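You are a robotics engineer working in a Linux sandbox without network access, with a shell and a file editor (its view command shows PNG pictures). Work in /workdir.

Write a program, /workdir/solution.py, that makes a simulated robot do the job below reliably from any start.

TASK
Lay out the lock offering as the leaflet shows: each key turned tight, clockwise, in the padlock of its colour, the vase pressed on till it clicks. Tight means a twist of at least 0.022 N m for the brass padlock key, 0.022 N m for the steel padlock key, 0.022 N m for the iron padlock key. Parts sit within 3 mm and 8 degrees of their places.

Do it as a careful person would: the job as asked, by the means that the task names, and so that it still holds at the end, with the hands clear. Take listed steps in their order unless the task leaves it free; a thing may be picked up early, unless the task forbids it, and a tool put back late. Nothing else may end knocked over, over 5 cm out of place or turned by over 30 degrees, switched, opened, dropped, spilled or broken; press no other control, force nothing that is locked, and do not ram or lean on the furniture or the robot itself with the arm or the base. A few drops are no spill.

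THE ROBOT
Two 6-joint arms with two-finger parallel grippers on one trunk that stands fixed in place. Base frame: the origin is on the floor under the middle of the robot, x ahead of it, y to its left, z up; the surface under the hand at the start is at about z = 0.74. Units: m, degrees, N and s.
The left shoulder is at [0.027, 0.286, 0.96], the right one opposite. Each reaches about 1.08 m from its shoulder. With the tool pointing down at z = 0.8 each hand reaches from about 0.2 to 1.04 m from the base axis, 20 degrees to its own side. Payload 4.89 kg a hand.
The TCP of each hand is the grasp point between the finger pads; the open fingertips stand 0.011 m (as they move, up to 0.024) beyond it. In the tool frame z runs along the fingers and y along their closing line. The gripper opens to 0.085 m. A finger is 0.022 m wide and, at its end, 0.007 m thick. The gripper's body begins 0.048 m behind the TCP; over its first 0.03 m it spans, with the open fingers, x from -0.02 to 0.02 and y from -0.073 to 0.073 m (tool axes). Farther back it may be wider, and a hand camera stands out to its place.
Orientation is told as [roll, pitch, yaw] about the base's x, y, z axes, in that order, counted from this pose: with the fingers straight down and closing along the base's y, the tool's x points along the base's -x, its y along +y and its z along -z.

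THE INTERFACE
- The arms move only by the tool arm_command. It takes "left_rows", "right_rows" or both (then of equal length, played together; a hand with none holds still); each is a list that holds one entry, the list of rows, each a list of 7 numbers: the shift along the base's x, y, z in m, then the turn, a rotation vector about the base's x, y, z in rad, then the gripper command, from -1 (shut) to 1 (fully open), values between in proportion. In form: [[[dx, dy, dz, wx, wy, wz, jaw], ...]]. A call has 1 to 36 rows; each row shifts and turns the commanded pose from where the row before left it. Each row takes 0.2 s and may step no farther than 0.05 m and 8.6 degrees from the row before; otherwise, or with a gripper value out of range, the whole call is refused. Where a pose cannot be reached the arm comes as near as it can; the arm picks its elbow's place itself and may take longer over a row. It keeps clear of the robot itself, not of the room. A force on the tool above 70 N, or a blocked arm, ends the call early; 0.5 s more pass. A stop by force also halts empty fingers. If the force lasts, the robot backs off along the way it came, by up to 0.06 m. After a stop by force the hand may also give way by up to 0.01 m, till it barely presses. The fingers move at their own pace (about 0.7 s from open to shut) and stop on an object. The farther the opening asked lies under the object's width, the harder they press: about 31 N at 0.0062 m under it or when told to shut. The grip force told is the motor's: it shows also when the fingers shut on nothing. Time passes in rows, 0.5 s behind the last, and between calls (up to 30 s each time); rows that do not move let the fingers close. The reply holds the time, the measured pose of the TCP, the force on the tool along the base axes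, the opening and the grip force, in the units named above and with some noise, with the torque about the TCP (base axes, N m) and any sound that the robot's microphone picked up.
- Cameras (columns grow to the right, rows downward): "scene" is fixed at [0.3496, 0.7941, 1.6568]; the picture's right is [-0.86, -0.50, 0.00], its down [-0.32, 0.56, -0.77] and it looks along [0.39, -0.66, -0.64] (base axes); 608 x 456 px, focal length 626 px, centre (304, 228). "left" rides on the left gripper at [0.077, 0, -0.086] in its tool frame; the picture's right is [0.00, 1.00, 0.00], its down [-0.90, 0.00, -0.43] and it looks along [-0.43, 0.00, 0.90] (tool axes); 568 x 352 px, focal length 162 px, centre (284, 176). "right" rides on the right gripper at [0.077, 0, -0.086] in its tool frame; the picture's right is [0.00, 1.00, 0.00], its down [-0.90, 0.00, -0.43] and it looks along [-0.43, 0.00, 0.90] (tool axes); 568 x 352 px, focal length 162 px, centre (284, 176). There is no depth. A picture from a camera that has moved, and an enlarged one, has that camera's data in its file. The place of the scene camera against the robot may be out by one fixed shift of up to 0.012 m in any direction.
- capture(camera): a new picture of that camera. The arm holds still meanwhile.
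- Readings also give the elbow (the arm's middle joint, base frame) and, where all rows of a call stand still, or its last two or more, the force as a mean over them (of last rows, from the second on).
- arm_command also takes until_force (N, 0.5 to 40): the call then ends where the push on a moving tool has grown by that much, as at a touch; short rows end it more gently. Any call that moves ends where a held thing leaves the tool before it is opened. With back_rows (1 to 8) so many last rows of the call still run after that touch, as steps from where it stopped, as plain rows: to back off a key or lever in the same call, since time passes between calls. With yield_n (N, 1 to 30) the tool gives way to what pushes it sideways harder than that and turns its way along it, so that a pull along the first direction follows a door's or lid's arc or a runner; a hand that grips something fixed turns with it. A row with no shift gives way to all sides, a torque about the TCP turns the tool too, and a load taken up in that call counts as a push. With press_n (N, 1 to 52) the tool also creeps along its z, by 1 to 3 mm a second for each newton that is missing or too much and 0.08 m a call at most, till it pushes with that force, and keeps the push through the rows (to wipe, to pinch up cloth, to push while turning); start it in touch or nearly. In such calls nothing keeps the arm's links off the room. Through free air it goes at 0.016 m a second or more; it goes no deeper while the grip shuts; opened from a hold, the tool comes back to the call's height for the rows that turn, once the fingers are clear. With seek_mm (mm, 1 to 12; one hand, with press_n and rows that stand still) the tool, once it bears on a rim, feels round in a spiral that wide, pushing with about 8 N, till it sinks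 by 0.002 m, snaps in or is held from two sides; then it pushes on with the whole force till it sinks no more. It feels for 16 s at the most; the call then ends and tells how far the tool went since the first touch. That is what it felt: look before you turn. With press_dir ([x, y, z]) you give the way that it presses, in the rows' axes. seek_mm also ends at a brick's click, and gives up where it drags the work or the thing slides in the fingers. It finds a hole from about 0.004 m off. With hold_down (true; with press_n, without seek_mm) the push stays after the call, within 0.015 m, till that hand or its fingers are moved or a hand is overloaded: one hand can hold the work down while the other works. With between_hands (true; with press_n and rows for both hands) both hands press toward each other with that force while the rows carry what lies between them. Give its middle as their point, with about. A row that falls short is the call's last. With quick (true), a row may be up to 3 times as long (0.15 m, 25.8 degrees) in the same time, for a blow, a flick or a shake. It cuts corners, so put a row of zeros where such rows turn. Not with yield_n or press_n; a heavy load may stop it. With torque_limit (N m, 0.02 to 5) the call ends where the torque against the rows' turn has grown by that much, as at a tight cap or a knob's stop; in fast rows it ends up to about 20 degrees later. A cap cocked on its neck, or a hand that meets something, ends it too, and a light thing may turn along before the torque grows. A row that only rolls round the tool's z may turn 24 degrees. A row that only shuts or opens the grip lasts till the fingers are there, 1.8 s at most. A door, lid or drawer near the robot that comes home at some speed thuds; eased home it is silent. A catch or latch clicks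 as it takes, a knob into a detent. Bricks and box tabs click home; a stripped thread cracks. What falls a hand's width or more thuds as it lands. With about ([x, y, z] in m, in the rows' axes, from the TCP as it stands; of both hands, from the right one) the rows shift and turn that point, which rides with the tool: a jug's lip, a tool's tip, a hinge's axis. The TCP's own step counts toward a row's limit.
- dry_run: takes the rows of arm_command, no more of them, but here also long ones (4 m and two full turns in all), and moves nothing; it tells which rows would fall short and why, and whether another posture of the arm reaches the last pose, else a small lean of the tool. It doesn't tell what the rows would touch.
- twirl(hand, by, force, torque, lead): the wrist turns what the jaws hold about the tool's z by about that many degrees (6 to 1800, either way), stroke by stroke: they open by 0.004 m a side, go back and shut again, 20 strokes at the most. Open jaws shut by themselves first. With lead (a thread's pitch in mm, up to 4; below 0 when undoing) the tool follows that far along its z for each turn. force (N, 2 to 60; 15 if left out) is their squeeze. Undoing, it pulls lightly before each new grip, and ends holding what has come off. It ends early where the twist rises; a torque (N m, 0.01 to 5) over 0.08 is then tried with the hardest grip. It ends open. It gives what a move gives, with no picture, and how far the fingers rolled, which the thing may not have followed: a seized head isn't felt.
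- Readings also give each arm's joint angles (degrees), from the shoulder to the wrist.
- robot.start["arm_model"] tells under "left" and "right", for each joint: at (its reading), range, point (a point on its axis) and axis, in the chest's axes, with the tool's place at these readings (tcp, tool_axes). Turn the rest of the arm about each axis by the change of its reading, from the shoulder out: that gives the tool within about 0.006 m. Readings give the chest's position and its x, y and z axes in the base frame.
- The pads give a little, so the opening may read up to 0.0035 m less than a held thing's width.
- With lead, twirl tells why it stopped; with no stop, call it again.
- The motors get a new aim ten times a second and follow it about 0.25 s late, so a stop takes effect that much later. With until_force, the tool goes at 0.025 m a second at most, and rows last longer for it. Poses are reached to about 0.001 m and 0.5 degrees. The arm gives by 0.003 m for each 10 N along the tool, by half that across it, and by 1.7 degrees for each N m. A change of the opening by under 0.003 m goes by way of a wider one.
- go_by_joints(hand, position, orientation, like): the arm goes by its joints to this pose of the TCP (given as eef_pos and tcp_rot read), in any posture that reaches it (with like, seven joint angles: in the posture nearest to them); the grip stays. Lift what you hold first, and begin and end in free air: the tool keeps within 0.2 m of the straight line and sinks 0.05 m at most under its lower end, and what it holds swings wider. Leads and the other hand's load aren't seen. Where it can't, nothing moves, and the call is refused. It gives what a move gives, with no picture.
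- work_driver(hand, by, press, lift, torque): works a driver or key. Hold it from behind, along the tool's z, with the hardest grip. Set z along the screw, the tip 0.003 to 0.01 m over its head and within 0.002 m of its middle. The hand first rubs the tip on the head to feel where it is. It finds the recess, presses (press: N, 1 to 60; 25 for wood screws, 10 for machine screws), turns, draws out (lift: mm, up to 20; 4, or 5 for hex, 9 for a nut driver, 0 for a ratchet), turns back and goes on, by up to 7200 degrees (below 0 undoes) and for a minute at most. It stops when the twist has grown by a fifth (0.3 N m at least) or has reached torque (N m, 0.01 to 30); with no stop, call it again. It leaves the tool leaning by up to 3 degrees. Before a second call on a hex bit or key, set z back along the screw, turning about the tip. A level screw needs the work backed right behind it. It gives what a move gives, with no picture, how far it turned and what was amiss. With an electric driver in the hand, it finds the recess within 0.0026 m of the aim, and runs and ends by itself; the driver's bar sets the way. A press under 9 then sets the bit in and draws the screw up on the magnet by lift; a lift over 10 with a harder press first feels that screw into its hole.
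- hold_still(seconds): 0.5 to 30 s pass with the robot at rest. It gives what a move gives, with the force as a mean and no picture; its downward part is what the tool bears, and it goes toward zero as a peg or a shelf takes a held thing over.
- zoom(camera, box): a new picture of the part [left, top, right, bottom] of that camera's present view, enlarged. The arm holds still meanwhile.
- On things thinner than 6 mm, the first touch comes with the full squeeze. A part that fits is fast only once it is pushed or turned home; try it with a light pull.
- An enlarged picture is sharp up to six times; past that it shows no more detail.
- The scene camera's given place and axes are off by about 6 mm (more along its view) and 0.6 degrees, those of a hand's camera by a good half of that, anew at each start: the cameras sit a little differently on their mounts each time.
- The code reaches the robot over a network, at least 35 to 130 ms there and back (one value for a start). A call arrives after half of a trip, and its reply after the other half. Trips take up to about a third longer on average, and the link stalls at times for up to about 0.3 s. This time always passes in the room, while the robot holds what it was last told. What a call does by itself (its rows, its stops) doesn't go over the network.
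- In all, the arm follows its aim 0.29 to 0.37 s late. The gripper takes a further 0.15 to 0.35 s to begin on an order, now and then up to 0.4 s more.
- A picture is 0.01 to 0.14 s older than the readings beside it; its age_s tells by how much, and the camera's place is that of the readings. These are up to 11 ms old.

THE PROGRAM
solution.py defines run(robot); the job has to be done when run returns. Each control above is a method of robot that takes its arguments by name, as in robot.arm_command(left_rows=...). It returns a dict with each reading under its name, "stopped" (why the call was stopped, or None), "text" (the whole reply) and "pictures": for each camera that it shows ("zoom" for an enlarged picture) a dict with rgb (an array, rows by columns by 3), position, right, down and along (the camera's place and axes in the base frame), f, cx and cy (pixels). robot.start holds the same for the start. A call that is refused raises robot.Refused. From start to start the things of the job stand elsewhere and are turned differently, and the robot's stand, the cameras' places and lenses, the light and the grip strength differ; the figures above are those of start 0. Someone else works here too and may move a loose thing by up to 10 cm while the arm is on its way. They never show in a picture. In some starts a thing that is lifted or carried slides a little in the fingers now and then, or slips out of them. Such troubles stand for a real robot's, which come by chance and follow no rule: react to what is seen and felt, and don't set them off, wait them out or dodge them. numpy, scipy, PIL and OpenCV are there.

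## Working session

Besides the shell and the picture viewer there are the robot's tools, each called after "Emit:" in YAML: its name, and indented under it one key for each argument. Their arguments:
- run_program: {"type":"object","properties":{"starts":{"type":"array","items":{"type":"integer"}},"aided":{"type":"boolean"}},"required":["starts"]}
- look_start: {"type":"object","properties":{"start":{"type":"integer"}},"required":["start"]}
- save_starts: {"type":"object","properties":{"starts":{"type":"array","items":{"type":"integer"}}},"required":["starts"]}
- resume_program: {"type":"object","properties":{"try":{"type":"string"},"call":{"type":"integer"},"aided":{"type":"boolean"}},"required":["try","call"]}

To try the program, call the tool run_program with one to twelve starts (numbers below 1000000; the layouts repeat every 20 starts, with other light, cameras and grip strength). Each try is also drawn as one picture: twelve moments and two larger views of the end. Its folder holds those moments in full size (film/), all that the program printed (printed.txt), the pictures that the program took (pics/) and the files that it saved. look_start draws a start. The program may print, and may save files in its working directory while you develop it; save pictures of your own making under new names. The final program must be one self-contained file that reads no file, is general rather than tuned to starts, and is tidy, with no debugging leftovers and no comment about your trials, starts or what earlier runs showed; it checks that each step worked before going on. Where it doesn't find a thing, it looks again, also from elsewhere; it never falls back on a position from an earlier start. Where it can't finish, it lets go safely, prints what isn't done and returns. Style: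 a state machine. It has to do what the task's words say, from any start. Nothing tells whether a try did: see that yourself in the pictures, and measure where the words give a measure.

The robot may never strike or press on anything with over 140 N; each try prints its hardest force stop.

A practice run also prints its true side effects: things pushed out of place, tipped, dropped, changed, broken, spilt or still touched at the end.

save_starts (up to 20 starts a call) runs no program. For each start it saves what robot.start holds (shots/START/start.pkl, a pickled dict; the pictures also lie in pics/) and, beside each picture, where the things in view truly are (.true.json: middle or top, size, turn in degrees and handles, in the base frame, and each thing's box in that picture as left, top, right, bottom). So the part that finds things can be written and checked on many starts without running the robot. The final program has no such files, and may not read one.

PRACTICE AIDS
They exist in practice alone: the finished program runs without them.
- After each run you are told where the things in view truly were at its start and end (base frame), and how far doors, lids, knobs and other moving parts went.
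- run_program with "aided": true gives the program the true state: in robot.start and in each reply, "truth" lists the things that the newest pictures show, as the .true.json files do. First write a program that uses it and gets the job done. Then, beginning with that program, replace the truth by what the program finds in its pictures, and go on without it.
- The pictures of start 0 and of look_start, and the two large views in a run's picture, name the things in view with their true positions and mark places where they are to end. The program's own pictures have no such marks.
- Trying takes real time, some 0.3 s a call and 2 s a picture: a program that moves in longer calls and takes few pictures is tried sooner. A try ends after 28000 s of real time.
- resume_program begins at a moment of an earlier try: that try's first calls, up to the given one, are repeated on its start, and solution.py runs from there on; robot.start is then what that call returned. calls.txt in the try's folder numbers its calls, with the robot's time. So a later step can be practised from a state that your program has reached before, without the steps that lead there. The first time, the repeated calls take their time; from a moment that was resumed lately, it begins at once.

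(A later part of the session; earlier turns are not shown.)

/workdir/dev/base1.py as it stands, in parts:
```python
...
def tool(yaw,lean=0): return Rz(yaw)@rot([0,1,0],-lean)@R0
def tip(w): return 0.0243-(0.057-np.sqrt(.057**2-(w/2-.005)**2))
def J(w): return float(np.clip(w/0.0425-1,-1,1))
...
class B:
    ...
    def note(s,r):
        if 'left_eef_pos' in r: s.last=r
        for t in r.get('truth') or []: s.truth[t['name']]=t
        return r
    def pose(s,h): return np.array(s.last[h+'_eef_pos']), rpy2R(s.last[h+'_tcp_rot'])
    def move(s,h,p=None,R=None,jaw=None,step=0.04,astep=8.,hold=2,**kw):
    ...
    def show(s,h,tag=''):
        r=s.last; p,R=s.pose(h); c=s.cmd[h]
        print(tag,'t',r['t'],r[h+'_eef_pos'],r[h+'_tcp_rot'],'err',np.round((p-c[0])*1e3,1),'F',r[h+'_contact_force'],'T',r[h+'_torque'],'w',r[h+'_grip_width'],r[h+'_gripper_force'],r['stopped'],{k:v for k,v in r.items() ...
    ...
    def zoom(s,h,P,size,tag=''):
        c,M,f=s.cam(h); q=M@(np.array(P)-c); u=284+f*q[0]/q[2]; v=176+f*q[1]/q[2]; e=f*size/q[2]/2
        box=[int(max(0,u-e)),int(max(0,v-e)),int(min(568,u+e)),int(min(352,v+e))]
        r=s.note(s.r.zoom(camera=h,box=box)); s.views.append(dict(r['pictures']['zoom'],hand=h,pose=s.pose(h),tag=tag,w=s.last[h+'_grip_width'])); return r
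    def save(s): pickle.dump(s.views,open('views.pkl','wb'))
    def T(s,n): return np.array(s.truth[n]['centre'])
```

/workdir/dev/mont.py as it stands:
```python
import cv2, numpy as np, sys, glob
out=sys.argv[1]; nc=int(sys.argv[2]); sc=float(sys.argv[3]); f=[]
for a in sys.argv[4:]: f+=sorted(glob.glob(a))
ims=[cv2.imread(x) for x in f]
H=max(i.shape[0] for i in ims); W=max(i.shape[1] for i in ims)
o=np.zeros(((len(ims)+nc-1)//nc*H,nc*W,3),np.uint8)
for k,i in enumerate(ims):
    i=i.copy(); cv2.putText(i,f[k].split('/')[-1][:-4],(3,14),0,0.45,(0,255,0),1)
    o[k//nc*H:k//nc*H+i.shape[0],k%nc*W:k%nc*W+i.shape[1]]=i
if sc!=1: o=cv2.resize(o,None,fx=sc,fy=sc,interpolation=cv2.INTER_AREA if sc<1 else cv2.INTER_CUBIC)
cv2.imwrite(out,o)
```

View /workdir/v/a.png

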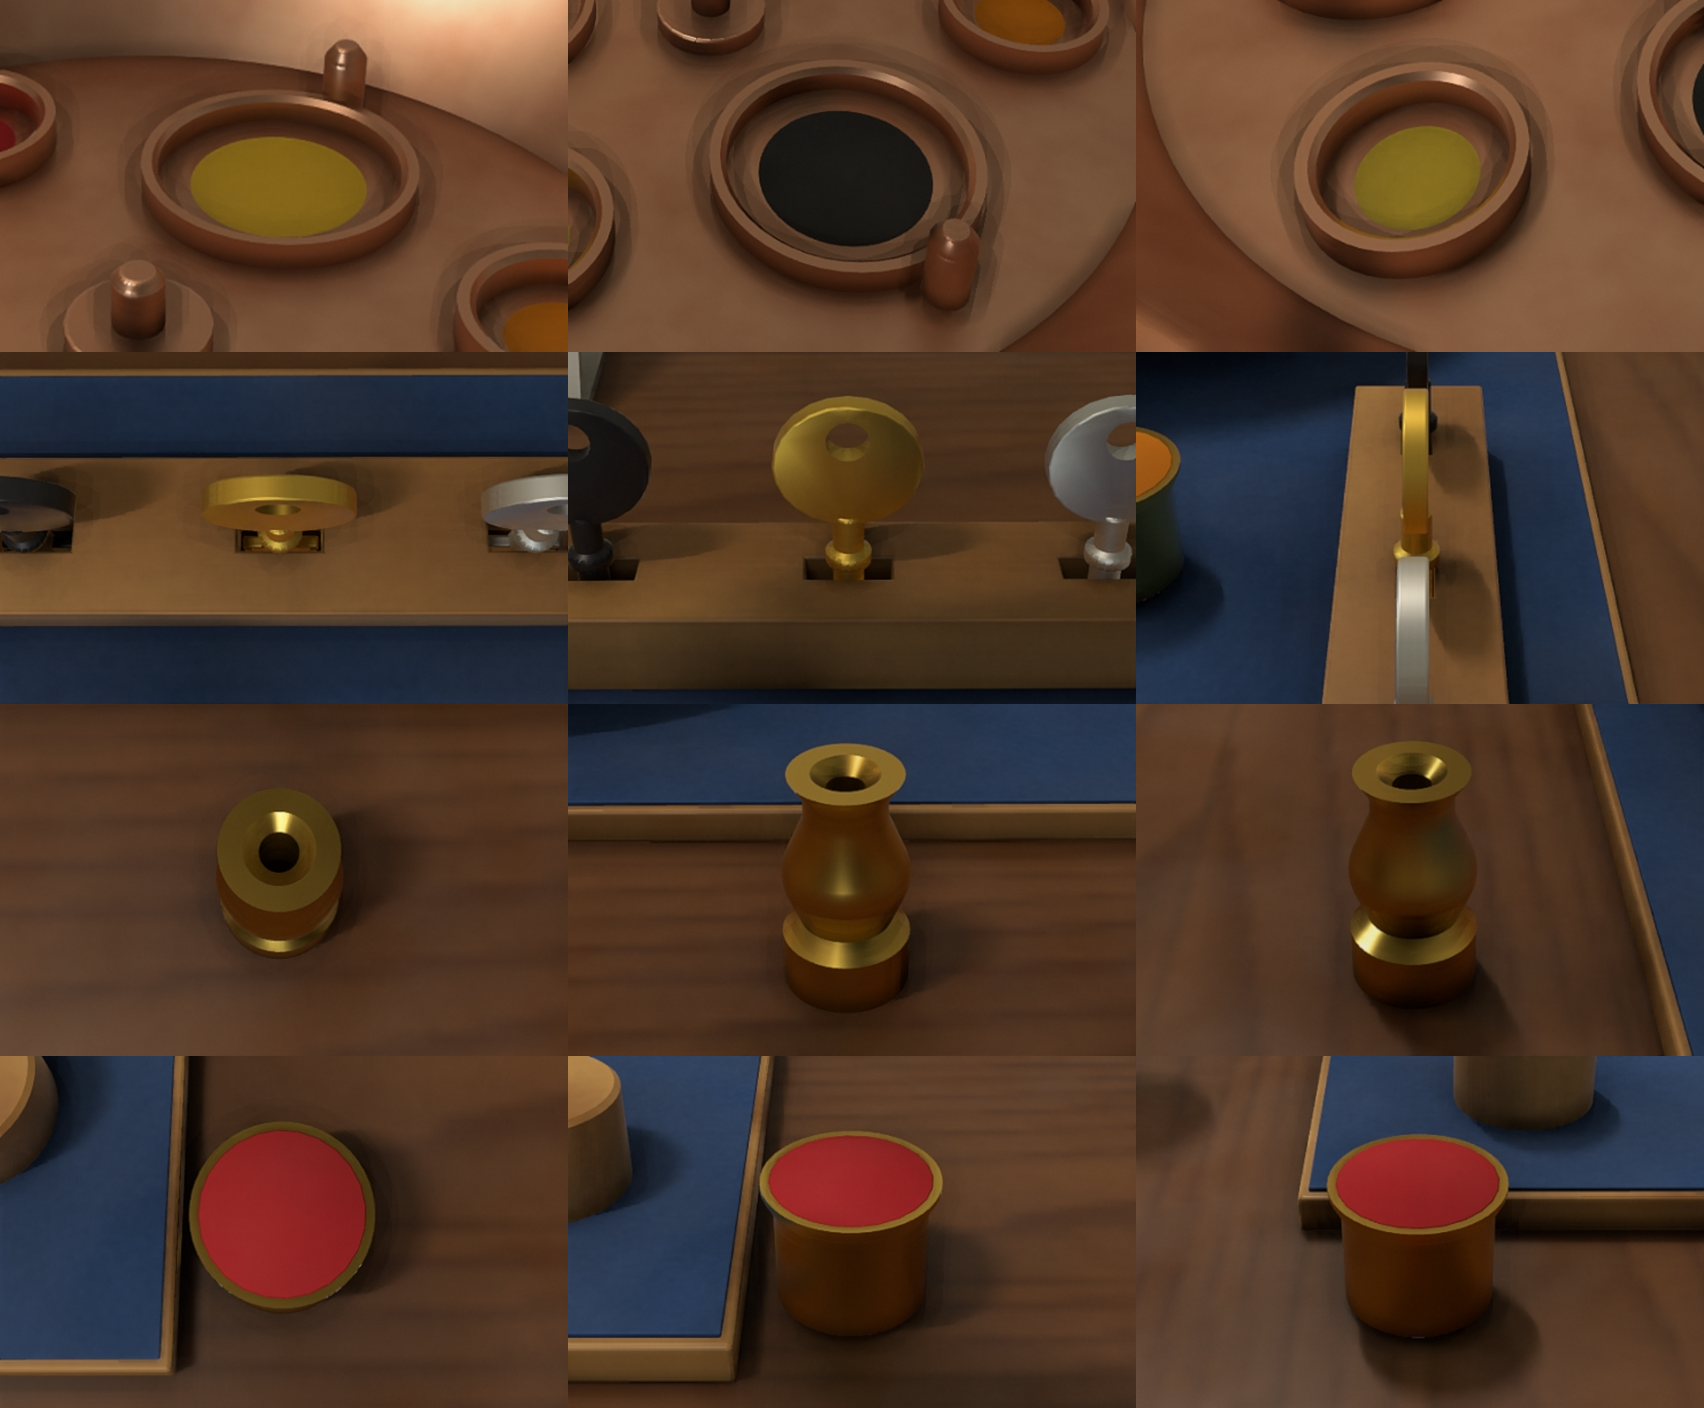

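View /workdir/v/b.png

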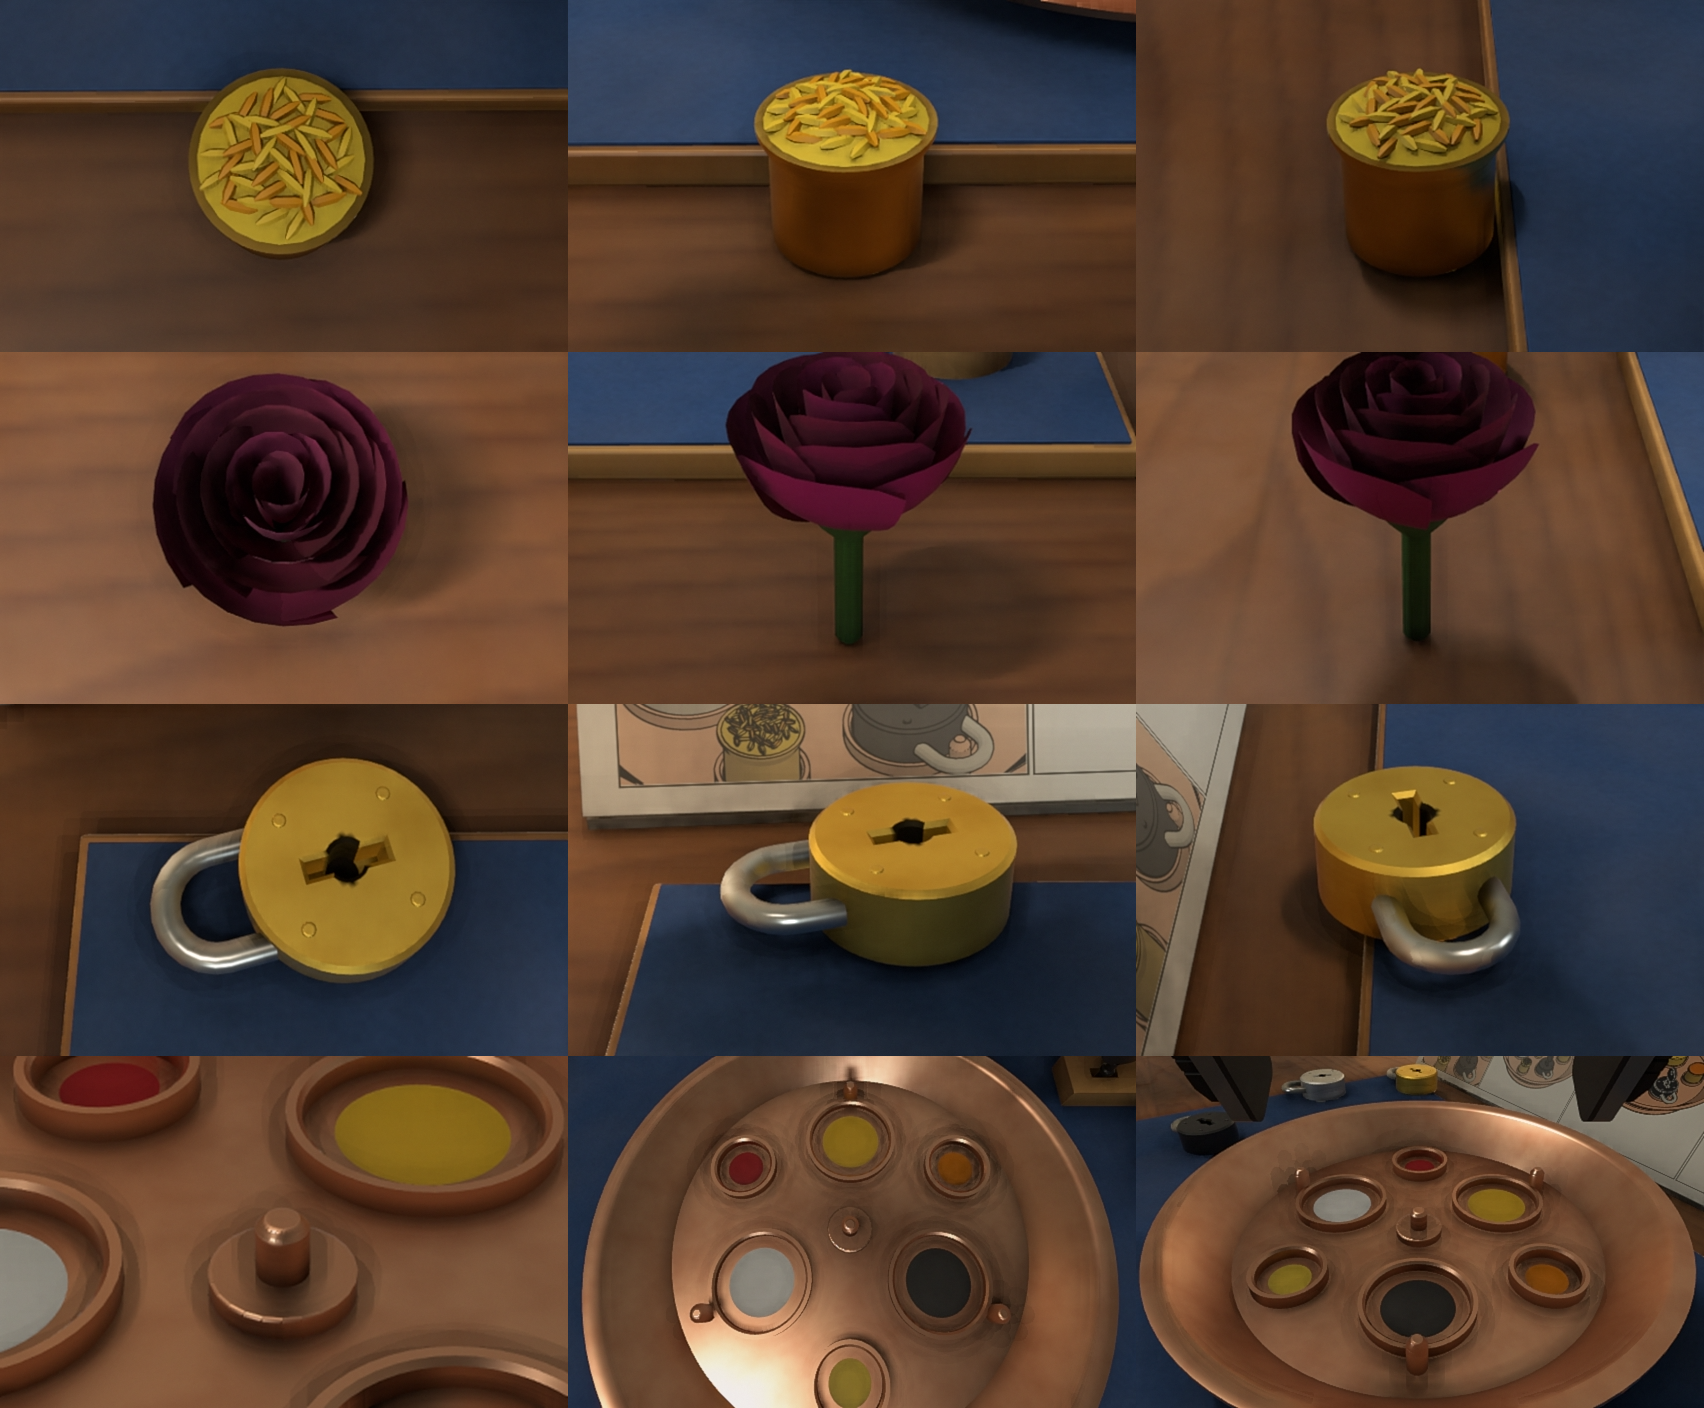

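```bash
cd /workdir; cat > dev/cal0.py <<'E'
import pickle, numpy as np, cv2, sys
from scipy.spatial.transform import Rotation as Rot
from scipy.optimize import least_squares
from scipy.ndimage import map_coordinates, gaussian_filter1d
V=pickle.load(open('runs/006_start9/views.pkl','rb'))[:6]
a=np.array([-.4303,0,.9027]); d=np.array([-.9027,0,-.4303]); M0=np.array([[0,1,0],d,a]); c0=np.array([.077,0,-.086])
def cam(v,x,mode):
    M=np.array([v['right'],v['down'],v['along']]); c=v['position']
    if mode==1: p,R=v['pose']; c=p+M.T@M0@c0
    return c+M.T@x[:3]*1e-3, Rot.from_rotvec(np.radians(x[3:6])).as_matrix()@M
def proj(v,x,mode,P):
    c,M=cam(v,x,mode); q=(P-c)@M.T; return np.c_[v['cx']-.5+v['f']*q[:,0]/q[:,2],v['cy']-.5+v['f']*q[:,1]/q[:,2]]
th=np.linspace(0,2*np.pi,48,endpoint=False)
def pts(x,dt=0):
    out=[]
    for k in range(6):
        A=np.radians(60*k+x[9]); r,rr=(x[10],x[12]) if k%2==0 else (x[11],x[13])
        out.append(np.c_[x[6]+r*np.cos(A)+rr*np.cos(th+dt),x[7]+r*np.sin(A)+rr*np.sin(th+dt),np.full(48,x[8])]*1e-3)
    return np.vstack(out)
for mode in (0,1):
  x=np.array([0,0,0,0,0,0,635,15,765,0,48,62,15,9.5])
  for W in (16,12,8,5,3,3,2):
    obs=[]
    for v in V:
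        u=proj(v,x,mode,pts(x)); t=proj(v,x,mode,pts(x,.01))-u; n=np.c_[t[:,1],-t[:,0]]; n/=np.linalg.norm(n,axis=1)[:,None]
        s=np.arange(-W,W+.01,.25); S=u[:,None]+s[None,:,None]*n[:,None]
        L=np.log(v['rgb'].astype(float)+10); 
        ch=np.stack([map_coordinates(v['rgb'][:,:,c].astype(float),[S[...,1],S[...,0]],order=1,mode='nearest') for c in range(3)],-1)
        g=gaussian_filter1d(ch,3,axis=1,order=1,mode='nearest')
        if W>3: cc=np.log(ch+10); cc-=cc.mean(-1,keepdims=True); g=gaussian_filter1d(cc,3,axis=1,order=1,mode='nearest')
        g=np.linalg.norm(g,axis=-1); k=g.argmax(1); ok=(k>0)&(k<len(s)-1)&(u[:,0]>3)&(u[:,0]<565)&(u[:,1]>3)&(u[:,1]<349)
        obs.append((u+s[k][:,None]*n,n,ok))
    def res(x): return np.concatenate([(((proj(v,x,mode,pts(x))-e)*n).sum(1))[ok] for v,(e,n,ok) in zip(V,obs)]+[x[:3]/30,x[3:6]/3])
    r=least_squares(res,x,loss='cauchy',f_scale=W/6); x=r.x
  print(mode,np.round(x,2),'median',np.median(abs(r.fun)))
  for v,(e,n,ok) in zip(V,obs):
    dd=((proj(v,x,mode,pts(x))-e)*n).sum(1); g=ok&(abs(dd)<1.5); print(np.round(np.linalg.lstsq(n[g],dd[g])[0],2),end=' ')
  print()
  if mode==0: np.save('dev/x9.npy',x)
for v in pickle.load(open('runs/006_start9/views.pkl','rb')):
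    M=np.array([v['right'],v['down'],v['along']]); p,R=v['pose']; print(v['hand'][0],np.round(p,2),np.round((v['position']-M.T@M0@c0-p)*1e3,1),end='; ')
E
python3 dev/cal0.py
```

```text
0 [-8.0000e-01 -9.6900e+00  2.3690e+01  2.8000e-01 -3.8000e-01  3.5000e-01
  6.3539e+02  1.6540e+01  7.5723e+02  2.3000e-01  4.3360e+01  5.8130e+01
  1.3780e+01  8.2500e+00] median 0.2433952897440211
[-0.29 -0.34] [-0.11  0.34] [0.02 0.03] [0.1  0.14] [ 0.17 -0.33] [0.03 0.02] 
1 [-1.2300e+00 -6.3000e-01 -1.5300e+00  2.0000e-01 -4.3000e-01  5.0000e-01
  6.3496e+02  1.5100e+01  7.6756e+02  3.9000e-01  4.7280e+01  6.3370e+01
  1.5010e+01  8.9800e+00] median 0.23039261003847175
[ 0.06 -0.15] [-0.07  0.15] [-0.17  0.11] [-0.03 -0.04] [ 0.19 -0.11] [0.04 0.01] 
r [0.68 0.01 0.88] [0.6 1.3 0.1]; r [0.64 0.05 0.88] [ 0.7  1.6 -0.1]; r [ 0.64 -0.03  0.88] [-0.   1.2 -0.1]; r [0.6  0.03 0.88] [ 0.5  1.9 -0.2]; r [ 0.6  -0.01  0.88] [-0.1  1.6 -0.1]; r [0.6  0.01 0.87] [0.3 1.3 0.2]; r [ 0.61 -0.03  0.86] [0.8 1.4 0.2]; r [ 0.59 -0.01  0.87] [ 0.5  1.7 -0.1]; r [ 0.59 -0.01  0.87] [ 0.5  1.7 -0.1]; r [ 0.59 -0.01  0.87] [ 0.4  1.7 -0.1]; r [ 0.59 -0.01  0.87] [ 0.4  1.7 -0.1]; r [ 0.77 -0.18  0.86] [ 0.6  1.4 -0.3]; r [ 0.68 -0.18  0.85] [0.6 0.9 0.2]; r [ 0.73 -0.22  0.85] [0.7 1.7 0.1]; r [ 0.51 -0.08  0.85] [ 0.5  1.5 -0.4]; r [ 0.42 -0.08  0.84] [ 0.3  1.5 -0.3]; r [ 0.47 -0.13  0.84] [0.6 1.7 0.1]; r [ 0.57 -0.27  0.84] [0.4 1.1 0. ]; r [ 0.49 -0.27  0.83] [ 0.5  1.3 -0. ]; r [ 0.53 -0.32  0.83] [0.7 1.7 0.2]; r [0.53 0.1  0.84] [ 0.5  1.3 -0.2]; r [0.45 0.09 0.83] [0.2 1.1 0.1]; r [0.49 0.05 0.83] [0.5 1.3 0.2]; r [ 0.49 -0.19  0.85] [0.7 1.1 0.1]; r [ 0.41 -0.19  0.84] [0.8 1.2 0.2]; r [ 0.45 -0.23  0.84] [0.8 1.6 0. ]; l [0.79 0.24 0.84] [-0.3  0.2 -0.4]; l [0.71 0.24 0.83] [-0.4  0.5 -0.2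]; l [0.75 0.28 0.83] [-0.8  0.2 -0.4]; 
```

```bash
cd /workdir; cat > dev/meas.py <<'E'
import pickle, numpy as np, cv2, sys
from scipy.spatial.transform import Rotation as Rot
from scipy.optimize import least_squares
from scipy.ndimage import map_coordinates, gaussian_filter1d
np.set_printoptions(suppress=True,linewidth=160)
VV=pickle.load(open('runs/006_start9/views.pkl','rb'))
a=np.array([-.4303,0,.9027]); d=np.array([-.9027,0,-.4303]); M0=np.array([[0,1,0],d,a]); c0=np.array([.077,0,-.086])
def cam(v,x):
    M=np.array([v['right'],v['down'],v['along']]); c=v['position']
    return c+M.T@x[:3]*1e-3, Rot.from_rotvec(np.radians(x[3:6])).as_matrix()@M
def proj(v,x,P):
    c,M=cam(v,x); q=(P*1e-3-c)@M.T; return np.c_[v['cx']-.5+v['f']*q[:,0]/q[:,2],v['cy']-.5+v['f']*q[:,1]/q[:,2]]
th=np.linspace(0,2*np.pi,48,endpoint=False)
def circ(x,y,z,r,dt=0): return np.c_[x+r*np.cos(th+dt),y+r*np.sin(th+dt),np.full(48,z)]
def fit(V,pts,x,Ws,prior):
  for W in Ws:
    obs=[]
    for v in V:
        u=proj(v,x,pts(x)); t=proj(v,x,pts(x,.01))-u; n=np.c_[t[:,1],-t[:,0]]; n/=np.linalg.norm(n,axis=1)[:,None]
        Wv=W*v['f']/400
        s=np.arange(-Wv,Wv+.01,.25); S=u[:,None]+s[None,:,None]*n[:,None]
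        ch=np.stack([map_coordinates(v['rgb'][:,:,c].astype(float),[S[...,1],S[...,0]],order=1,mode='nearest') for c in range(3)],-1)
        g=gaussian_filter1d(ch,3,axis=1,order=1,mode='nearest')
        if W>3: cc=np.log(ch+10); cc-=cc.mean(-1,keepdims=True); g=gaussian_filter1d(cc,3,axis=1,order=1,mode='nearest')
        g=np.linalg.norm(g,axis=-1); k=g.argmax(1); ok=(k>0)&(k<len(s)-1)&(u[:,0]>3)&(u[:,0]<565)&(u[:,1]>3)&(u[:,1]<349)
        obs.append((u+s[k][:,None]*n,n,ok))
    def res(x): return np.concatenate([(((proj(v,x,pts(x))-e)*n).sum(1))[ok]*400/v['f'] for v,(e,n,ok) in zip(V,obs)]+[prior(x)])
    r=least_squares(res,x,loss='cauchy',f_scale=W/8); x=r.x
  print(np.round(x,2),'median',np.median(abs(r.fun)))
  for v,(e,n,ok) in zip(V,obs):
    dd=((proj(v,x,pts(x))-e)*n).sum(1)*400/v['f']; g=ok&(abs(dd)<1.0); print(np.round(np.linalg.lstsq(n[g],dd[g])[0],2),end=' ')
  print(); return x
if __name__=='__main__':
  def pts(x,dt=0):
    out=[]
    for k in range(6):
        A=np.radians(60*k+x[9]); r,rr=(x[10],x[12]) if k%2==0 else (x[11],x[13])
        out.append(circ(x[6]+r*np.cos(A),x[7]+r*np.sin(A),x[8],rr,dt))
    return np.vstack(out)
  x=np.array([-1.2,-.6,-1.5,.2,-.43,.5,635.3,16.5,767.5,.3,47.3,63.4,15,9])
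  x=fit(VV[:11],pts,x,(4,3,3,2,2,1.5,1.5),lambda x:np.r_[x[:3]/30,x[3:6]/3]); np.save('dev/x9.npy',x)
E
python3 dev/meas.py
```

```text
[ -0.85  -0.88  -1.38   0.18  -0.37   0.34 635.36  16.61 767.21   0.2   47.25  63.37  15.04   9.01] median 0.24670466596306684
[-0.17 -0.21] [-0.12  0.43] [ 0.04 -0.01] [0.12 0.26] [ 0.15 -0.35] [0.06 0.03] [ 0.4  -0.34] [-0.03  0.02] [-0.11  0.04] [-0.23  0.13] [-0.26  0.08] 
```

```bash
cd /workdir; cat > dev/meas2.py <<'E'
import sys; sys.path.insert(0,'dev')
from meas import *
X=np.load('dev/x9.npy'); m=X[:6]
def C(V,c,Ws=(3,2,1.5,1,1),fix=None):
    x=fit(V,lambda x,dt=0:np.vstack([circ(x[6],x[7],x[8+2*i],x[9+2*i],dt) for i in range((len(x)-8)//2)]),np.r_[m,c],Ws,lambda x:(x[:6]-m)*100); return x[6:]
cx,cy=X[6:8]
def at(r,a): return [cx+r*np.cos(np.radians(a+.2)),cy+r*np.sin(np.radians(a+.2))]
D=VV[:11]
R={}
R['ring']=C(D,at(47.3,240)+[772,24,772,21.5],(1.5,1,1))
R['cring']=C(D,at(63.4,180)+[772,17,772,14.5],(1.5,1,1))
R['boss']=C(D,[cx,cy,770,10.5],(2,1,1))
R['cup']=C(VV[17:20],[528.4,-271.5,765,15,765,13.7],(4,2,1,1))
R['vase']=C(VV[14:17],[465.4,-83.5,781,9,781,5.3],(4,2,1,1))
for k,v in R.items(): print(k,np.round(v,2))
def ov(v,curves,S=1.5):
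    im=cv2.resize((255*(v['rgb'][:,:,::-1]/255.)**.7).astype(np.uint8),None,fx=S,fy=S,interpolation=cv2.INTER_CUBIC)
    for c in curves:
        for u in (proj(v,m,c)+.5)*S-.5: cv2.circle(im,(int(u[0]*16),int(u[1]*16)),12,(0,255,0),-1,cv2.LINE_AA,4)
    return im[::-1,::-1]
def cs(r): return [circ(r[0],r[1],r[2+2*i],r[3+2*i]) for i in range(len(r)//2-1)]
dish=cs(R['ring'])+cs(R['cring'])+cs(R['boss'])+[circ(cx,cy,779,2.3),circ(cx,cy,770,3.6),circ(*at(74.5,240),782,2.2),circ(cx,cy,767,84),circ(cx,cy,790,112)]
# front view of key rectified on its plane
def rect(v,o,e1,e2,n1,n2,s=.1):
    g=np.mgrid[0:n2,0:n1]; P=np.array(o)+g[1][...,None]*s*np.array(e1)+g[0][...,None]*s*np.array(e2)
    u=proj(v,m,P.reshape(-1,3)).reshape(n2,n1,2).astype(np.float32)
    im=(255*(cv2.remap(v['rgb'][:,:,::-1].copy(),u[...,0],u[...,1],cv2.INTER_CUBIC)/255.)**.7).astype(np.uint8)
    for i in range(0,n1,50):
        for j in range(0,n2,50): cv2.circle(im,(i,j),1,(0,255,0),-1)
    return im
top=np.hstack([ov(VV[9],dish),ov(VV[7],dish)]); mid=np.hstack([ov(VV[6],dish),ov(VV[15],cs(R['vase'])+[circ(*R['vase'][:2],z,r) for z,r in ((740,11),(748,11),(761,10.5))])])
bot=np.hstack([rect(VV[12],[725.4,-158.5,805],[0,-1,0],[0,0,-1],426,528),rect(VV[13],[747.4,-191,805],[-1,0,0],[0,0,-1],426,528),rect(VV[24],[453.4,-169.5,792],[0,-1,0],[0,0,-1],426,528),rect(VV[18],[528.4,-251.5,780],[0,-1,0],[0,0,-1],426,528)])
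cv2.imwrite('v/a.png',np.vstack([top,mid,bot]))
E
python3 dev/meas2.py | tail -5
```

```text
ring [611.86 -24.43 772.15  23.6  772.17  21.74]
cring [571.98  16.41 773.04  16.55 773.11  14.66]
boss [635.1   16.79 770.65  10.64]
cup [ 528.14 -271.69  764.41   15.1   764.3    13.49]
vase [464.6  -82.82 780.85   9.57 780.88   5.73]
```

View /workdir/v/a.png

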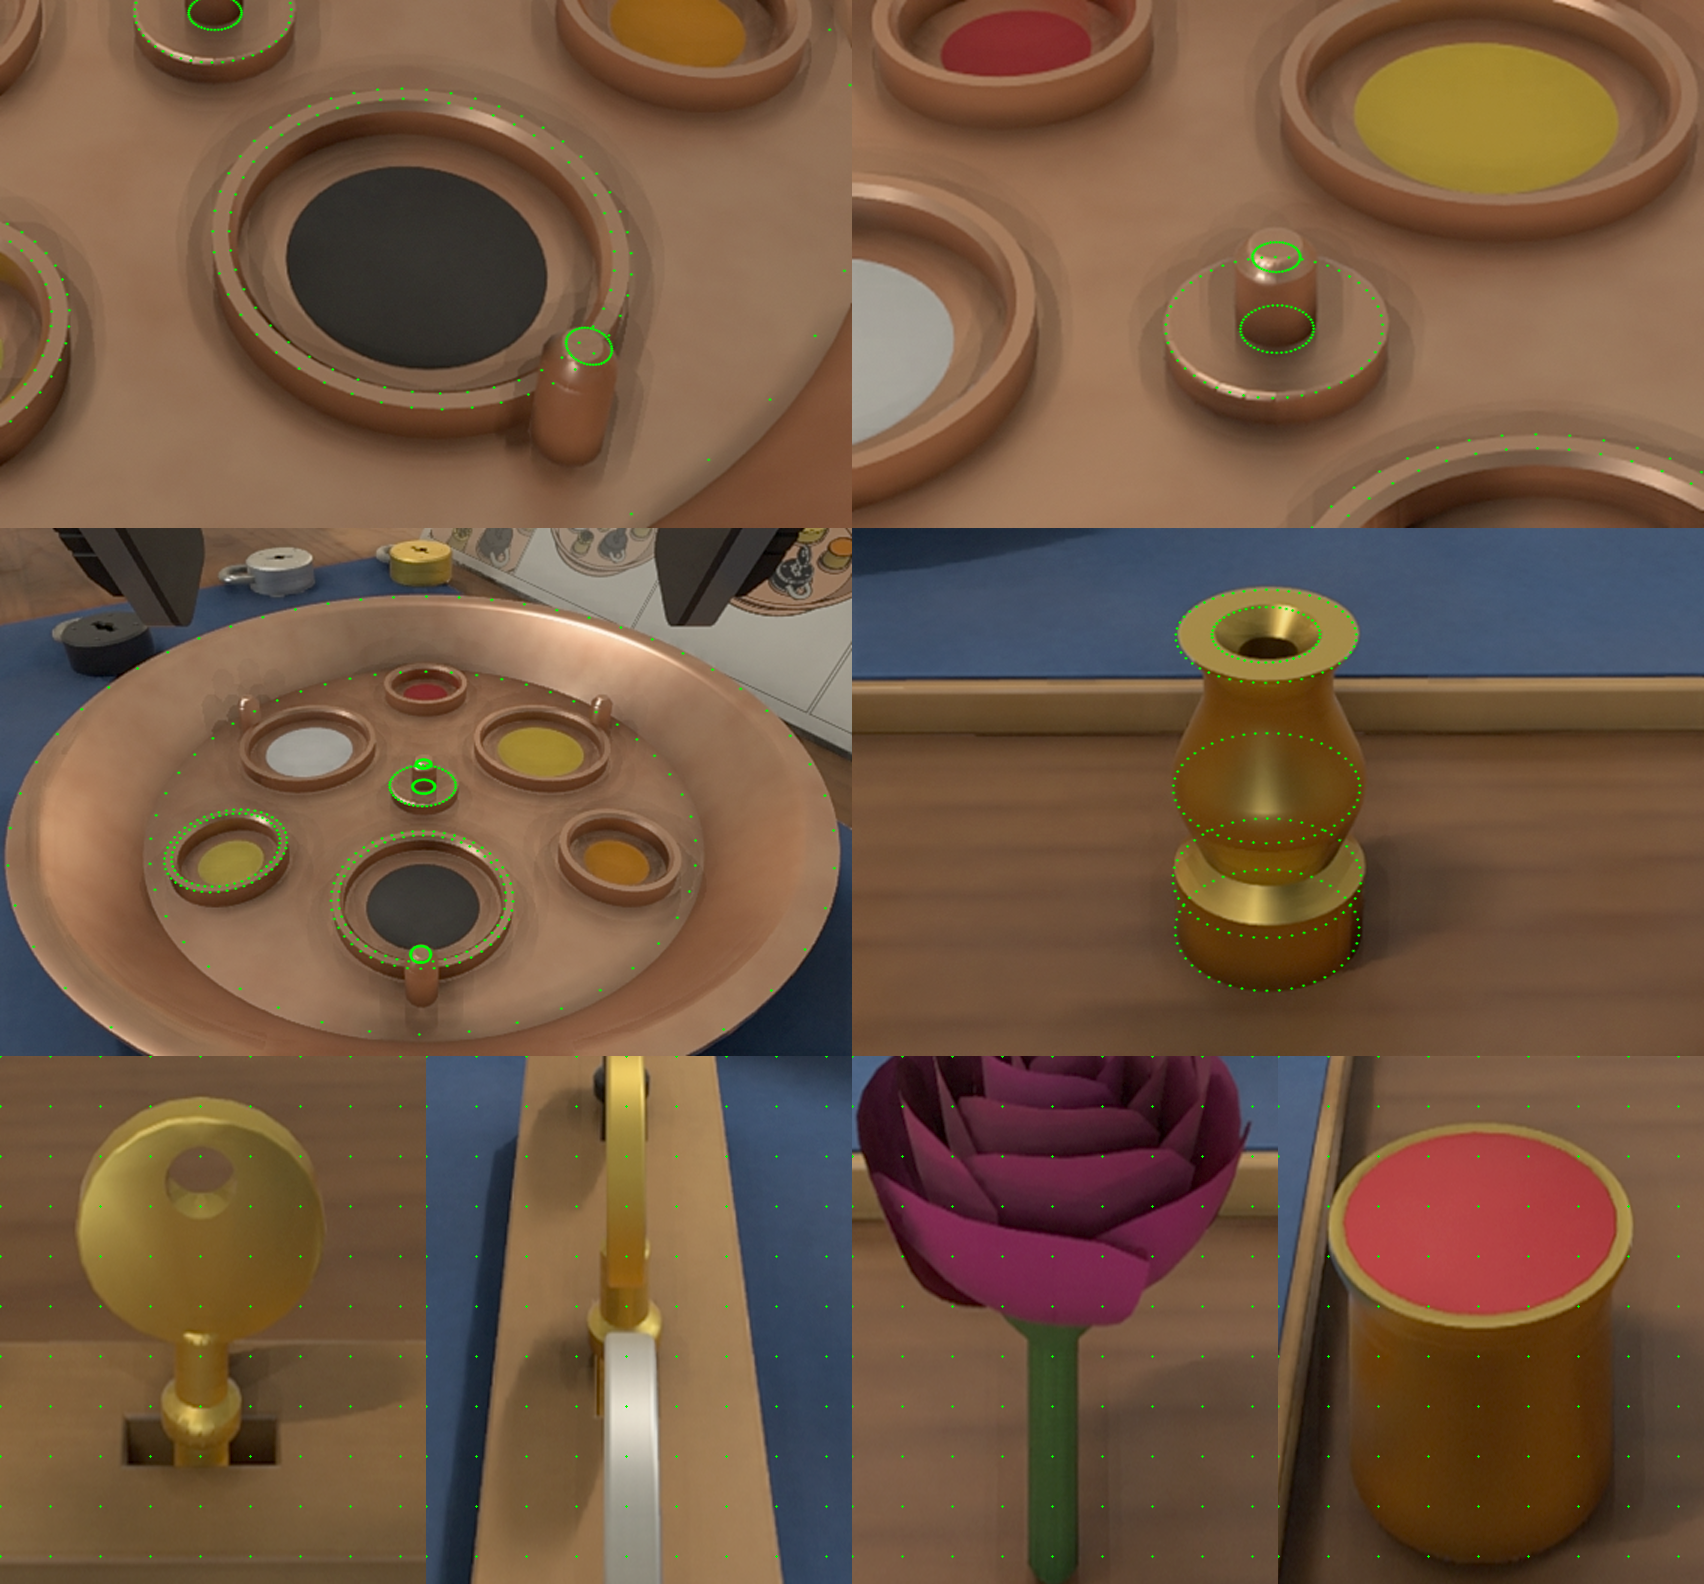

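```bash
cd /workdir
cat >> dev/base1.py <<'E'
    def go(s,h,p,R=None,**kw):
        """move and trim the residual error"""
        R=s.cmd[h][1] if R is None else R
        s.move(h,p,R,hold=3,**kw)
        for i in range(2):
            s.cmd[h]=s.pose(h)
            if np.linalg.norm(s.cmd[h][0]-p)<0.0003: break
            s.move(h,p,R,hold=2)
    def rel(s,h,d,R=None,**kw): return s.move(h,s.cmd[h][0]+d,R,**kw)
    def inhand(s,h,z=0.025,size=0.07,tag='hand'):
        p,R=s.pose(h); s.zoom(h,p+R[:,2]*z,size,tag)
def U(a): return np.array([np.cos(np.radians(a)),np.sin(np.radians(a)),0])
def fold(a): return (a+90)%180-90
E
cat dev/base1.py - > solution.py <<'E'
def run(robot):
    b=B(robot); D=b.T('copper lock dish'); D[2]=0.767; h='left'
    for n,a in (('brass',0),('steel',120),('iron',240)):
        t=b.truth[n+' padlock']; P=np.array(t['centre'])-0.01*U(t['yaw']); P[2]=0.749
        off=min((0,180),key=lambda o:max(abs((t['yaw']+o+20+180)%360-180),abs((a+o+30+180)%360-180)))
        g=np.array([0,0,.007+tip(.04)])
        b.go(h,P+g+[0,0,.05],tool(t['yaw']+off),jaw=J(.052)); b.show(h,'above')
        b.go(h,P+g); b.show(h,'at'); b.move(h,jaw=-1,hold=5); b.show(h,'shut')
        b.rel(h,[0,0,.08]); b.show(h,'up'); b.inhand(h)
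        S=D+0.0473*U(a)
        b.move(h,S+g+[0,0,.06],tool(a+off)); b.go(h,S+g+[0,0,.018]); b.show(h,'over'); b.inhand(h,0.035,0.09)
        b.rel(h,[0,0,-.021],step=0.003,until_force=4); b.show(h,'down %.4f'%(S+g)[2])
        b.move(h,jaw=J(.05),hold=4); b.rel(h,[0,0,.06]); b.zoom(h,S,0.09); print(b.truth[n+' padlock'])
    b.move(h,[0.5,0.45,1.0],tool(0)); h='right'
    K=b.T('brass padlock key'); K[2]=0.752; g=np.array([0,0,.025+tip(.004)])
    b.go(h,K+g+[0,0,.05],tool(90),jaw=J(.02)); b.go(h,K+g); b.show(h,'at'); b.move(h,jaw=-1,hold=5); b.show(h,'shut')
    b.rel(h,[0,0,.08]); b.inhand(h,0.03,0.06)
    S=D+0.0473*U(0)+[0,0,.018]
    b.move(h,S+g+[0,0,.04],tool(0)); b.go(h,S+g+[0,0,.003]); b.show(h,'over'); b.inhand(h,0.04,0.06)
    b.rel(h,[0,0,-.022],step=0.002,until_force=4); b.show(h,'down %.4f'%(S+g)[2]); b.inhand(h,0.03,0.06)
    r=b.note(robot.hold_still(seconds=2)); print(r['text'])
    b.save()
E
```

```text
(no output)
```

Emit:
run_program:
  starts: [9]
  aided: true

```text
start 9: the program ran to its end; ended at 114 s after 72 calls; force stops 0; side effects: offering brass key is still touched; picture: runs/007_start9/film.png
truly, at the start (base frame, m): copper lock dish middle [0.635, 0.015, 0.769], turned -90.0 degrees; brass padlock middle [0.753, 0.241, 0.758], turned 105.0 degrees; steel padlock middle [0.662, 0.264, 0.758], turned 166.0 degrees; iron padlock middle [0.56, 0.215, 0.758], turned 116.0 degrees; kumkum cup middle [0.528, -0.273, 0.754], turned 3.0 degrees; turmeric cup middle [0.668, -0.16, 0.763], turned -14.0 degrees; rice cup middle [0.491, 0.095, 0.754], turned 179.0 degrees; pink rose middle [0.453, -0.191, 0.766], turned 13.0 degrees; brass padlock key middle [0.727, -0.18, 0.775], turned -90.0 degrees;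 steel padlock key middle [0.727, -0.225, 0.775], turned -90.0 degrees; iron padlock key middle [0.727, -0.135, 0.775], turned -90.0 degrees; brass bud vase middle [0.465, -0.085, 0.761], turned -108.0 degrees; blue felt board middle [0.635, 0.015, 0.754], turned -90.0 degrees
truly, at the end (base frame, m): copper lock dish middle [0.635, 0.015, 0.769], turned -90.0 degrees; brass padlock middle [0.692, 0.015, 0.776], turned 1.0 degrees; steel padlock middle [0.606, 0.064, 0.776], turned 120.0 degrees; iron padlock middle [0.607, -0.034, 0.776], turned -120.0 degrees; kumkum cup middle [0.528, -0.273, 0.754], turned 3.0 degrees; turmeric cup middle [0.668, -0.16, 0.763], turned -14.0 degrees; rice cup middle [0.491, 0.095, 0.754], turned 179.0 degrees; pink rose middle [0.453, -0.191, 0.766], turned 13.0 degrees; brass padlock key middle [0.682, 0.014, 0.796], turned -180.0 degrees; steel padlock key middle [0.727, -0.225, 0.775], turned -90.0 degrees; iron padlock key middle [0.727, -0.135, 0.775], turned -90.0 degrees; brass bud vase middle [0.465, -0.085, 0.761], turned -108.0 degrees; blue felt board middle [0.635, 0.015, 0.754], turned -90.0 degrees; lock offering leaflet middle [0.902, 0.103, 0.873], turned -87.0 degrees
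] w 0.0526 0.0 None {}
at t 64.0 [0.5643, 0.2065, 0.7774] [-0.3, -0.2, -63.8] err [-0.1  0.5 -0.9] F [-0.4, 0.1, 0.5] T [-0.01, -0.03, -0.02] w 0.0526 0.0 None {}
shut t 66.3 [0.5643, 0.2065, 0.7775] [-0.3, -0.2, -63.8] err [-0.1  0.5 -0.8] F [0.4, -0.5, 0.3] T [0.0, 0.01, 0.0] w 0.0401 31.9 None {}
up t 67.8 [0.565, 0.2077, 0.8572] [-0.3, -0.2, -63.8] err [ 0.6  1.7 -1.1] F [0.1, -0.2, -1.8] T [-0.01, 0.04, 0.03] w 0.0401 30.7 None {}
over t 76.5 [0.6116, -0.0254, 0.8136] [0.0, 0.3, 60.0] err [ 0.3  0.6 -0.7] F [0.3, 0.0, -1.7] T [0.02, 0.0, 0.02] w 0.0401 31.0 None {}
down 0.7963 t 79.0 [0.6115, -0.0257, 0.7959] [-0.1, 0.3, 60.0] err [0. 0. 0.] F [-0.6, -0.5, 0.8] T [-0.02, -0.02, -0.01] w 0.0401 32.1 stopped in row 9 (left hand): the force on the tool changed by as much as was asked; the commanded pose now lies on the row's line, as far along as the tool got {}
{'name': 'iron padlock', 'centre': [0.607, -0.034, 0.776], 'size': [0.06, 0.04, 0.018], 'yaw': -120.0, 'tilt': 0, 'foot_top_z': [0.767, 0.785]}
at t 97.0 [0.7265, -0.1805, 0.8011] [0.1, 0.1, 90.1] err [-0.5 -0.5 -0.1] F [0.7, -0.5, -0.3] T [-0.02, -0.01, 0.01] w 0.0204 0.1 None {}
shut t 99.5 [0.7265, -0.1805, 0.8011] [0.1, 0.1, 90.1] err [-0.5 -0.5 -0.1] F [0.3, 0.1, -0.3] T [0.01, 0.0, -0.01] w 0.004 27.9 None {}
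over t 108.6 [0.6823, 0.0147, 0.8363] [0.0, 0.0, 0.1] err [ 0.  -0.3 -0.9] F [0.0, -0.1, 0.3] T [0.01, -0.01, -0.01] w 0.004 28.0 None {}
down 0.8342 t 111.5 [0.6821, 0.0143, 0.8217] [0.1, 0.0, 0.1] err [0. 0. 0.] F [0.2, 0.6, 0.9] T [0.03, -0.02, -0.01] w 0.004 28.4 stopped in row 11 (right hand): the force on the tool changed by as much as was asked; the commanded pose now lies on the row's line, as far along as the tool got {}
t: 114.1
left_eef_pos: [0.5008, 0.4497, 1.0011]
left_tcp_rot: [0.3, 0.1, -0.1]
left_contact_force: [0.4, -0.1, -0.4]
left_mean force: [-0.05, 0.16, 0.05]
left_torque: [-0.01, 0.04, 0.01]
left_grip_width: 0.0501
left_gripper_force: 0.0
left_joint angles: [-21.4, -6.1, 0.0, 117.0, 110.9, 90.3, -21.4]
left_elbow: [0.0215, 0.3974, 1.3826]
right_eef_pos: [0.6821, 0.0143, 0.8217]
right_tcp_rot: [0.1, 0.0, 0.1]
right_contact_force: [0.0, 0.1, -1.1]
right_mean force: [0.06, 0.19, 0.12]
right_torque: [0.03, 0.0, 0.03]
right_grip_width: 0.004
right_gripper_force: 27.6
right_joint angles: [24.7, 45.9, 0.0, 73.5, 119.3, 89.9, 24.6]
right_elbow: [0.3356, -0.2845, 1.2602]
chest position: [-0.0002, 0.0, 0.9601]
chest axes: [[1.0, 0.0, 0.0], [0.0, 1.0, 0.0], [0.0, 0.0, 1.0]]
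```

```bash
cd /workdir; cut -c1-200 runs/007_start9/printed.txt | head -32; tail -3 runs/007_start9/calls.txt; python3 dev/mont.py v/a.png 3 1 'runs/007_start9/pics/*zoom.png'
```

```text
above t 6.7 [0.7562, 0.232, 0.8287] [0.4, 0.0, 104.8] err [0.6 0.7 0.4] F [-0.3, -0.4, -0.6] T [0.01, -0.04, 0.0] w 0.0525 0.1 None {}
at t 10.9 [0.7549, 0.2314, 0.7772] [-0.1, 0.1, 104.8] err [-0.7  0.1 -1.1] F [-0.3, -0.9, -0.2] T [0.0, 0.03, 0.0] w 0.0525 0.0 None {}
shut t 13.2 [0.7549, 0.2314, 0.7772] [0.0, 0.1, 104.8] err [-0.7  0.1 -1.1] F [0.0, -0.3, -0.2] T [-0.01, 0.04, -0.02] w 0.04 32.5 None {}
up t 14.7 [0.755, 0.2304, 0.8554] [-0.1, 0.1, 104.8] err [-0.6 -0.9 -2.9] F [0.7, 0.5, -1.1] T [-0.01, -0.01, 0.02] w 0.04 31.7 None {}
over t 23.0 [0.6817, 0.0143, 0.8141] [-0.4, 0.0, 0.0] err [-0.6 -0.7 -0.2] F [-0.7, 0.3, -2.4] T [0.04, 0.02, -0.04] w 0.04 31.9 None {}
down 0.7963 t 25.3 [0.6819, 0.0145, 0.7977] [-0.4, 0.0, 0.0] err [0. 0. 0.] F [0.3, 0.3, -1.4] T [0.04, -0.02, -0.01] w 0.04 31.4 stopped in row 8 (left hand): the force on the tool changed by as much
{'name': 'brass padlock', 'centre': [0.692, 0.015, 0.776], 'size': [0.06, 0.04, 0.018], 'yaw': 1.0, 'tilt': 0, 'foot_top_z': [0.767, 0.785]}
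above t 34.2 [0.6707, 0.2624, 0.8282] [0.2, -0.3, -13.7] err [-1.   0.8 -0.1] F [-0.2, -0.2, 0.2] T [0.03, 0.0, -0.01] w 0.0524 0.0 None {}
at t 38.5 [0.6717, 0.2612, 0.7779] [0.1, 0.2, -14.2] err [-0.  -0.4 -0.4] F [-0.1, 0.7, 0.4] T [-0.03, -0.03, -0.01] w 0.0524 0.0 None {}
shut t 41.0 [0.6718, 0.2613, 0.778] [0.1, 0.2, -14.0] err [ 0.1 -0.3 -0.3] F [-0.1, 0.0, 0.6] T [0.0, 0.01, 0.0] w 0.04 31.7 None {}
up t 42.5 [0.6732, 0.2603, 0.8563] [0.1, 0.2, -14.0] err [ 1.5 -1.3 -2. ] F [0.1, 0.0, -0.6] T [-0.01, -0.02, -0.02] w 0.04 31.8 None {}
over t 49.1 [0.611, 0.056, 0.8147] [-0.2, 0.1, -60.2] err [-0.4  0.   0.4] F [-0.7, -0.1, -0.9] T [0.02, -0.02, 0.01] w 0.04 31.8 None {}
down 0.7963 t 51.5 [0.611, 0.0558, 0.7962] [-0.1, 0.1, -60.2] err [0. 0. 0.] F [0.3, 0.0, -0.8] T [0.03, -0.05, 0.02] w 0.04 31.7 stopped in row 9 (left hand): the force on the tool changed by as much
{'name': 'steel padlock', 'centre': [0.606, 0.064, 0.776], 'size': [0.06, 0.04, 0.018], 'yaw': 120.0, 'tilt': 0, 'foot_top_z': [0.767, 0.785]}
above t 59.8 [0.564, 0.2062, 0.8283] [-0.3, 0.2, -63.7] err [-0.4  0.2  0. ] F [0.2, 0.5, 0.1] T [-0.03, -0.03, -0.02] w 0.0526 0.0 None {}
at t 64.0 [0.5643, 0.2065, 0.7774] [-0.3, -0.2, -63.8] err [-0.1  0.5 -0.9] F [-0.4, 0.1, 0.5] T [-0.01, -0.03, -0.02] w 0.0526 0.0 None {}
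shut t 66.3 [0.5643, 0.2065, 0.7775] [-0.3, -0.2, -63.8] err [-0.1  0.5 -0.8] F [0.4, -0.5, 0.3] T [0.0, 0.01, 0.0] w 0.0401 31.9 None {}
up t 67.8 [0.565, 0.2077, 0.8572] [-0.3, -0.2, -63.8] err [ 0.6  1.7 -1.1] F [0.1, -0.2, -1.8] T [-0.01, 0.04, 0.03] w 0.0401 30.7 None {}
over t 76.5 [0.6116, -0.0254, 0.8136] [0.0, 0.3, 60.0] err [ 0.3  0.6 -0.7] F [0.3, 0.0, -1.7] T [0.02, 0.0, 0.02] w 0.0401 31.0 None {}
down 0.7963 t 79.0 [0.6115, -0.0257, 0.7959] [-0.1, 0.3, 60.0] err [0. 0. 0.] F [-0.6, -0.5, 0.8] T [-0.02, -0.02, -0.01] w 0.0401 32.1 stopped in row 9 (left hand): the force on the tool changed by a
{'name': 'iron padlock', 'centre': [0.607, -0.034, 0.776], 'size': [0.06, 0.04, 0.018], 'yaw': -120.0, 'tilt': 0, 'foot_top_z': [0.767, 0.785]}
at t 97.0 [0.7265, -0.1805, 0.8011] [0.1, 0.1, 90.1] err [-0.5 -0.5 -0.1] F [0.7, -0.5, -0.3] T [-0.02, -0.01, 0.01] w 0.0204 0.1 None {}
shut t 99.5 [0.7265, -0.1805, 0.8011] [0.1, 0.1, 90.1] err [-0.5 -0.5 -0.1] F [0.3, 0.1, -0.3] T [0.01, 0.0, -0.01] w 0.004 27.9 None {}
over t 108.6 [0.6823, 0.0147, 0.8363] [0.0, 0.0, 0.1] err [ 0.  -0.3 -0.9] F [0.0, -0.1, 0.3] T [0.01, -0.01, -0.01] w 0.004 28.0 None {}
down 0.8342 t 111.5 [0.6821, 0.0143, 0.8217] [0.1, 0.0, 0.1] err [0. 0. 0.] F [0.2, 0.6, 0.9] T [0.03, -0.02, -0.01] w 0.004 28.4 stopped in row 11 (right hand): the force on the tool changed by as mu
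t: 114.1
left_eef_pos: [0.5008, 0.4497, 1.0011]
left_tcp_rot: [0.3, 0.1, -0.1]
left_contact_force: [0.4, -0.1, -0.4]
left_mean force: [-0.05, 0.16, 0.05]
left_torque: [-0.01, 0.04, 0.01]
left_grip_width: 0.0501
70 111.5 s arm_command
71 111.5 s zoom
72 114.1 s hold_still
```

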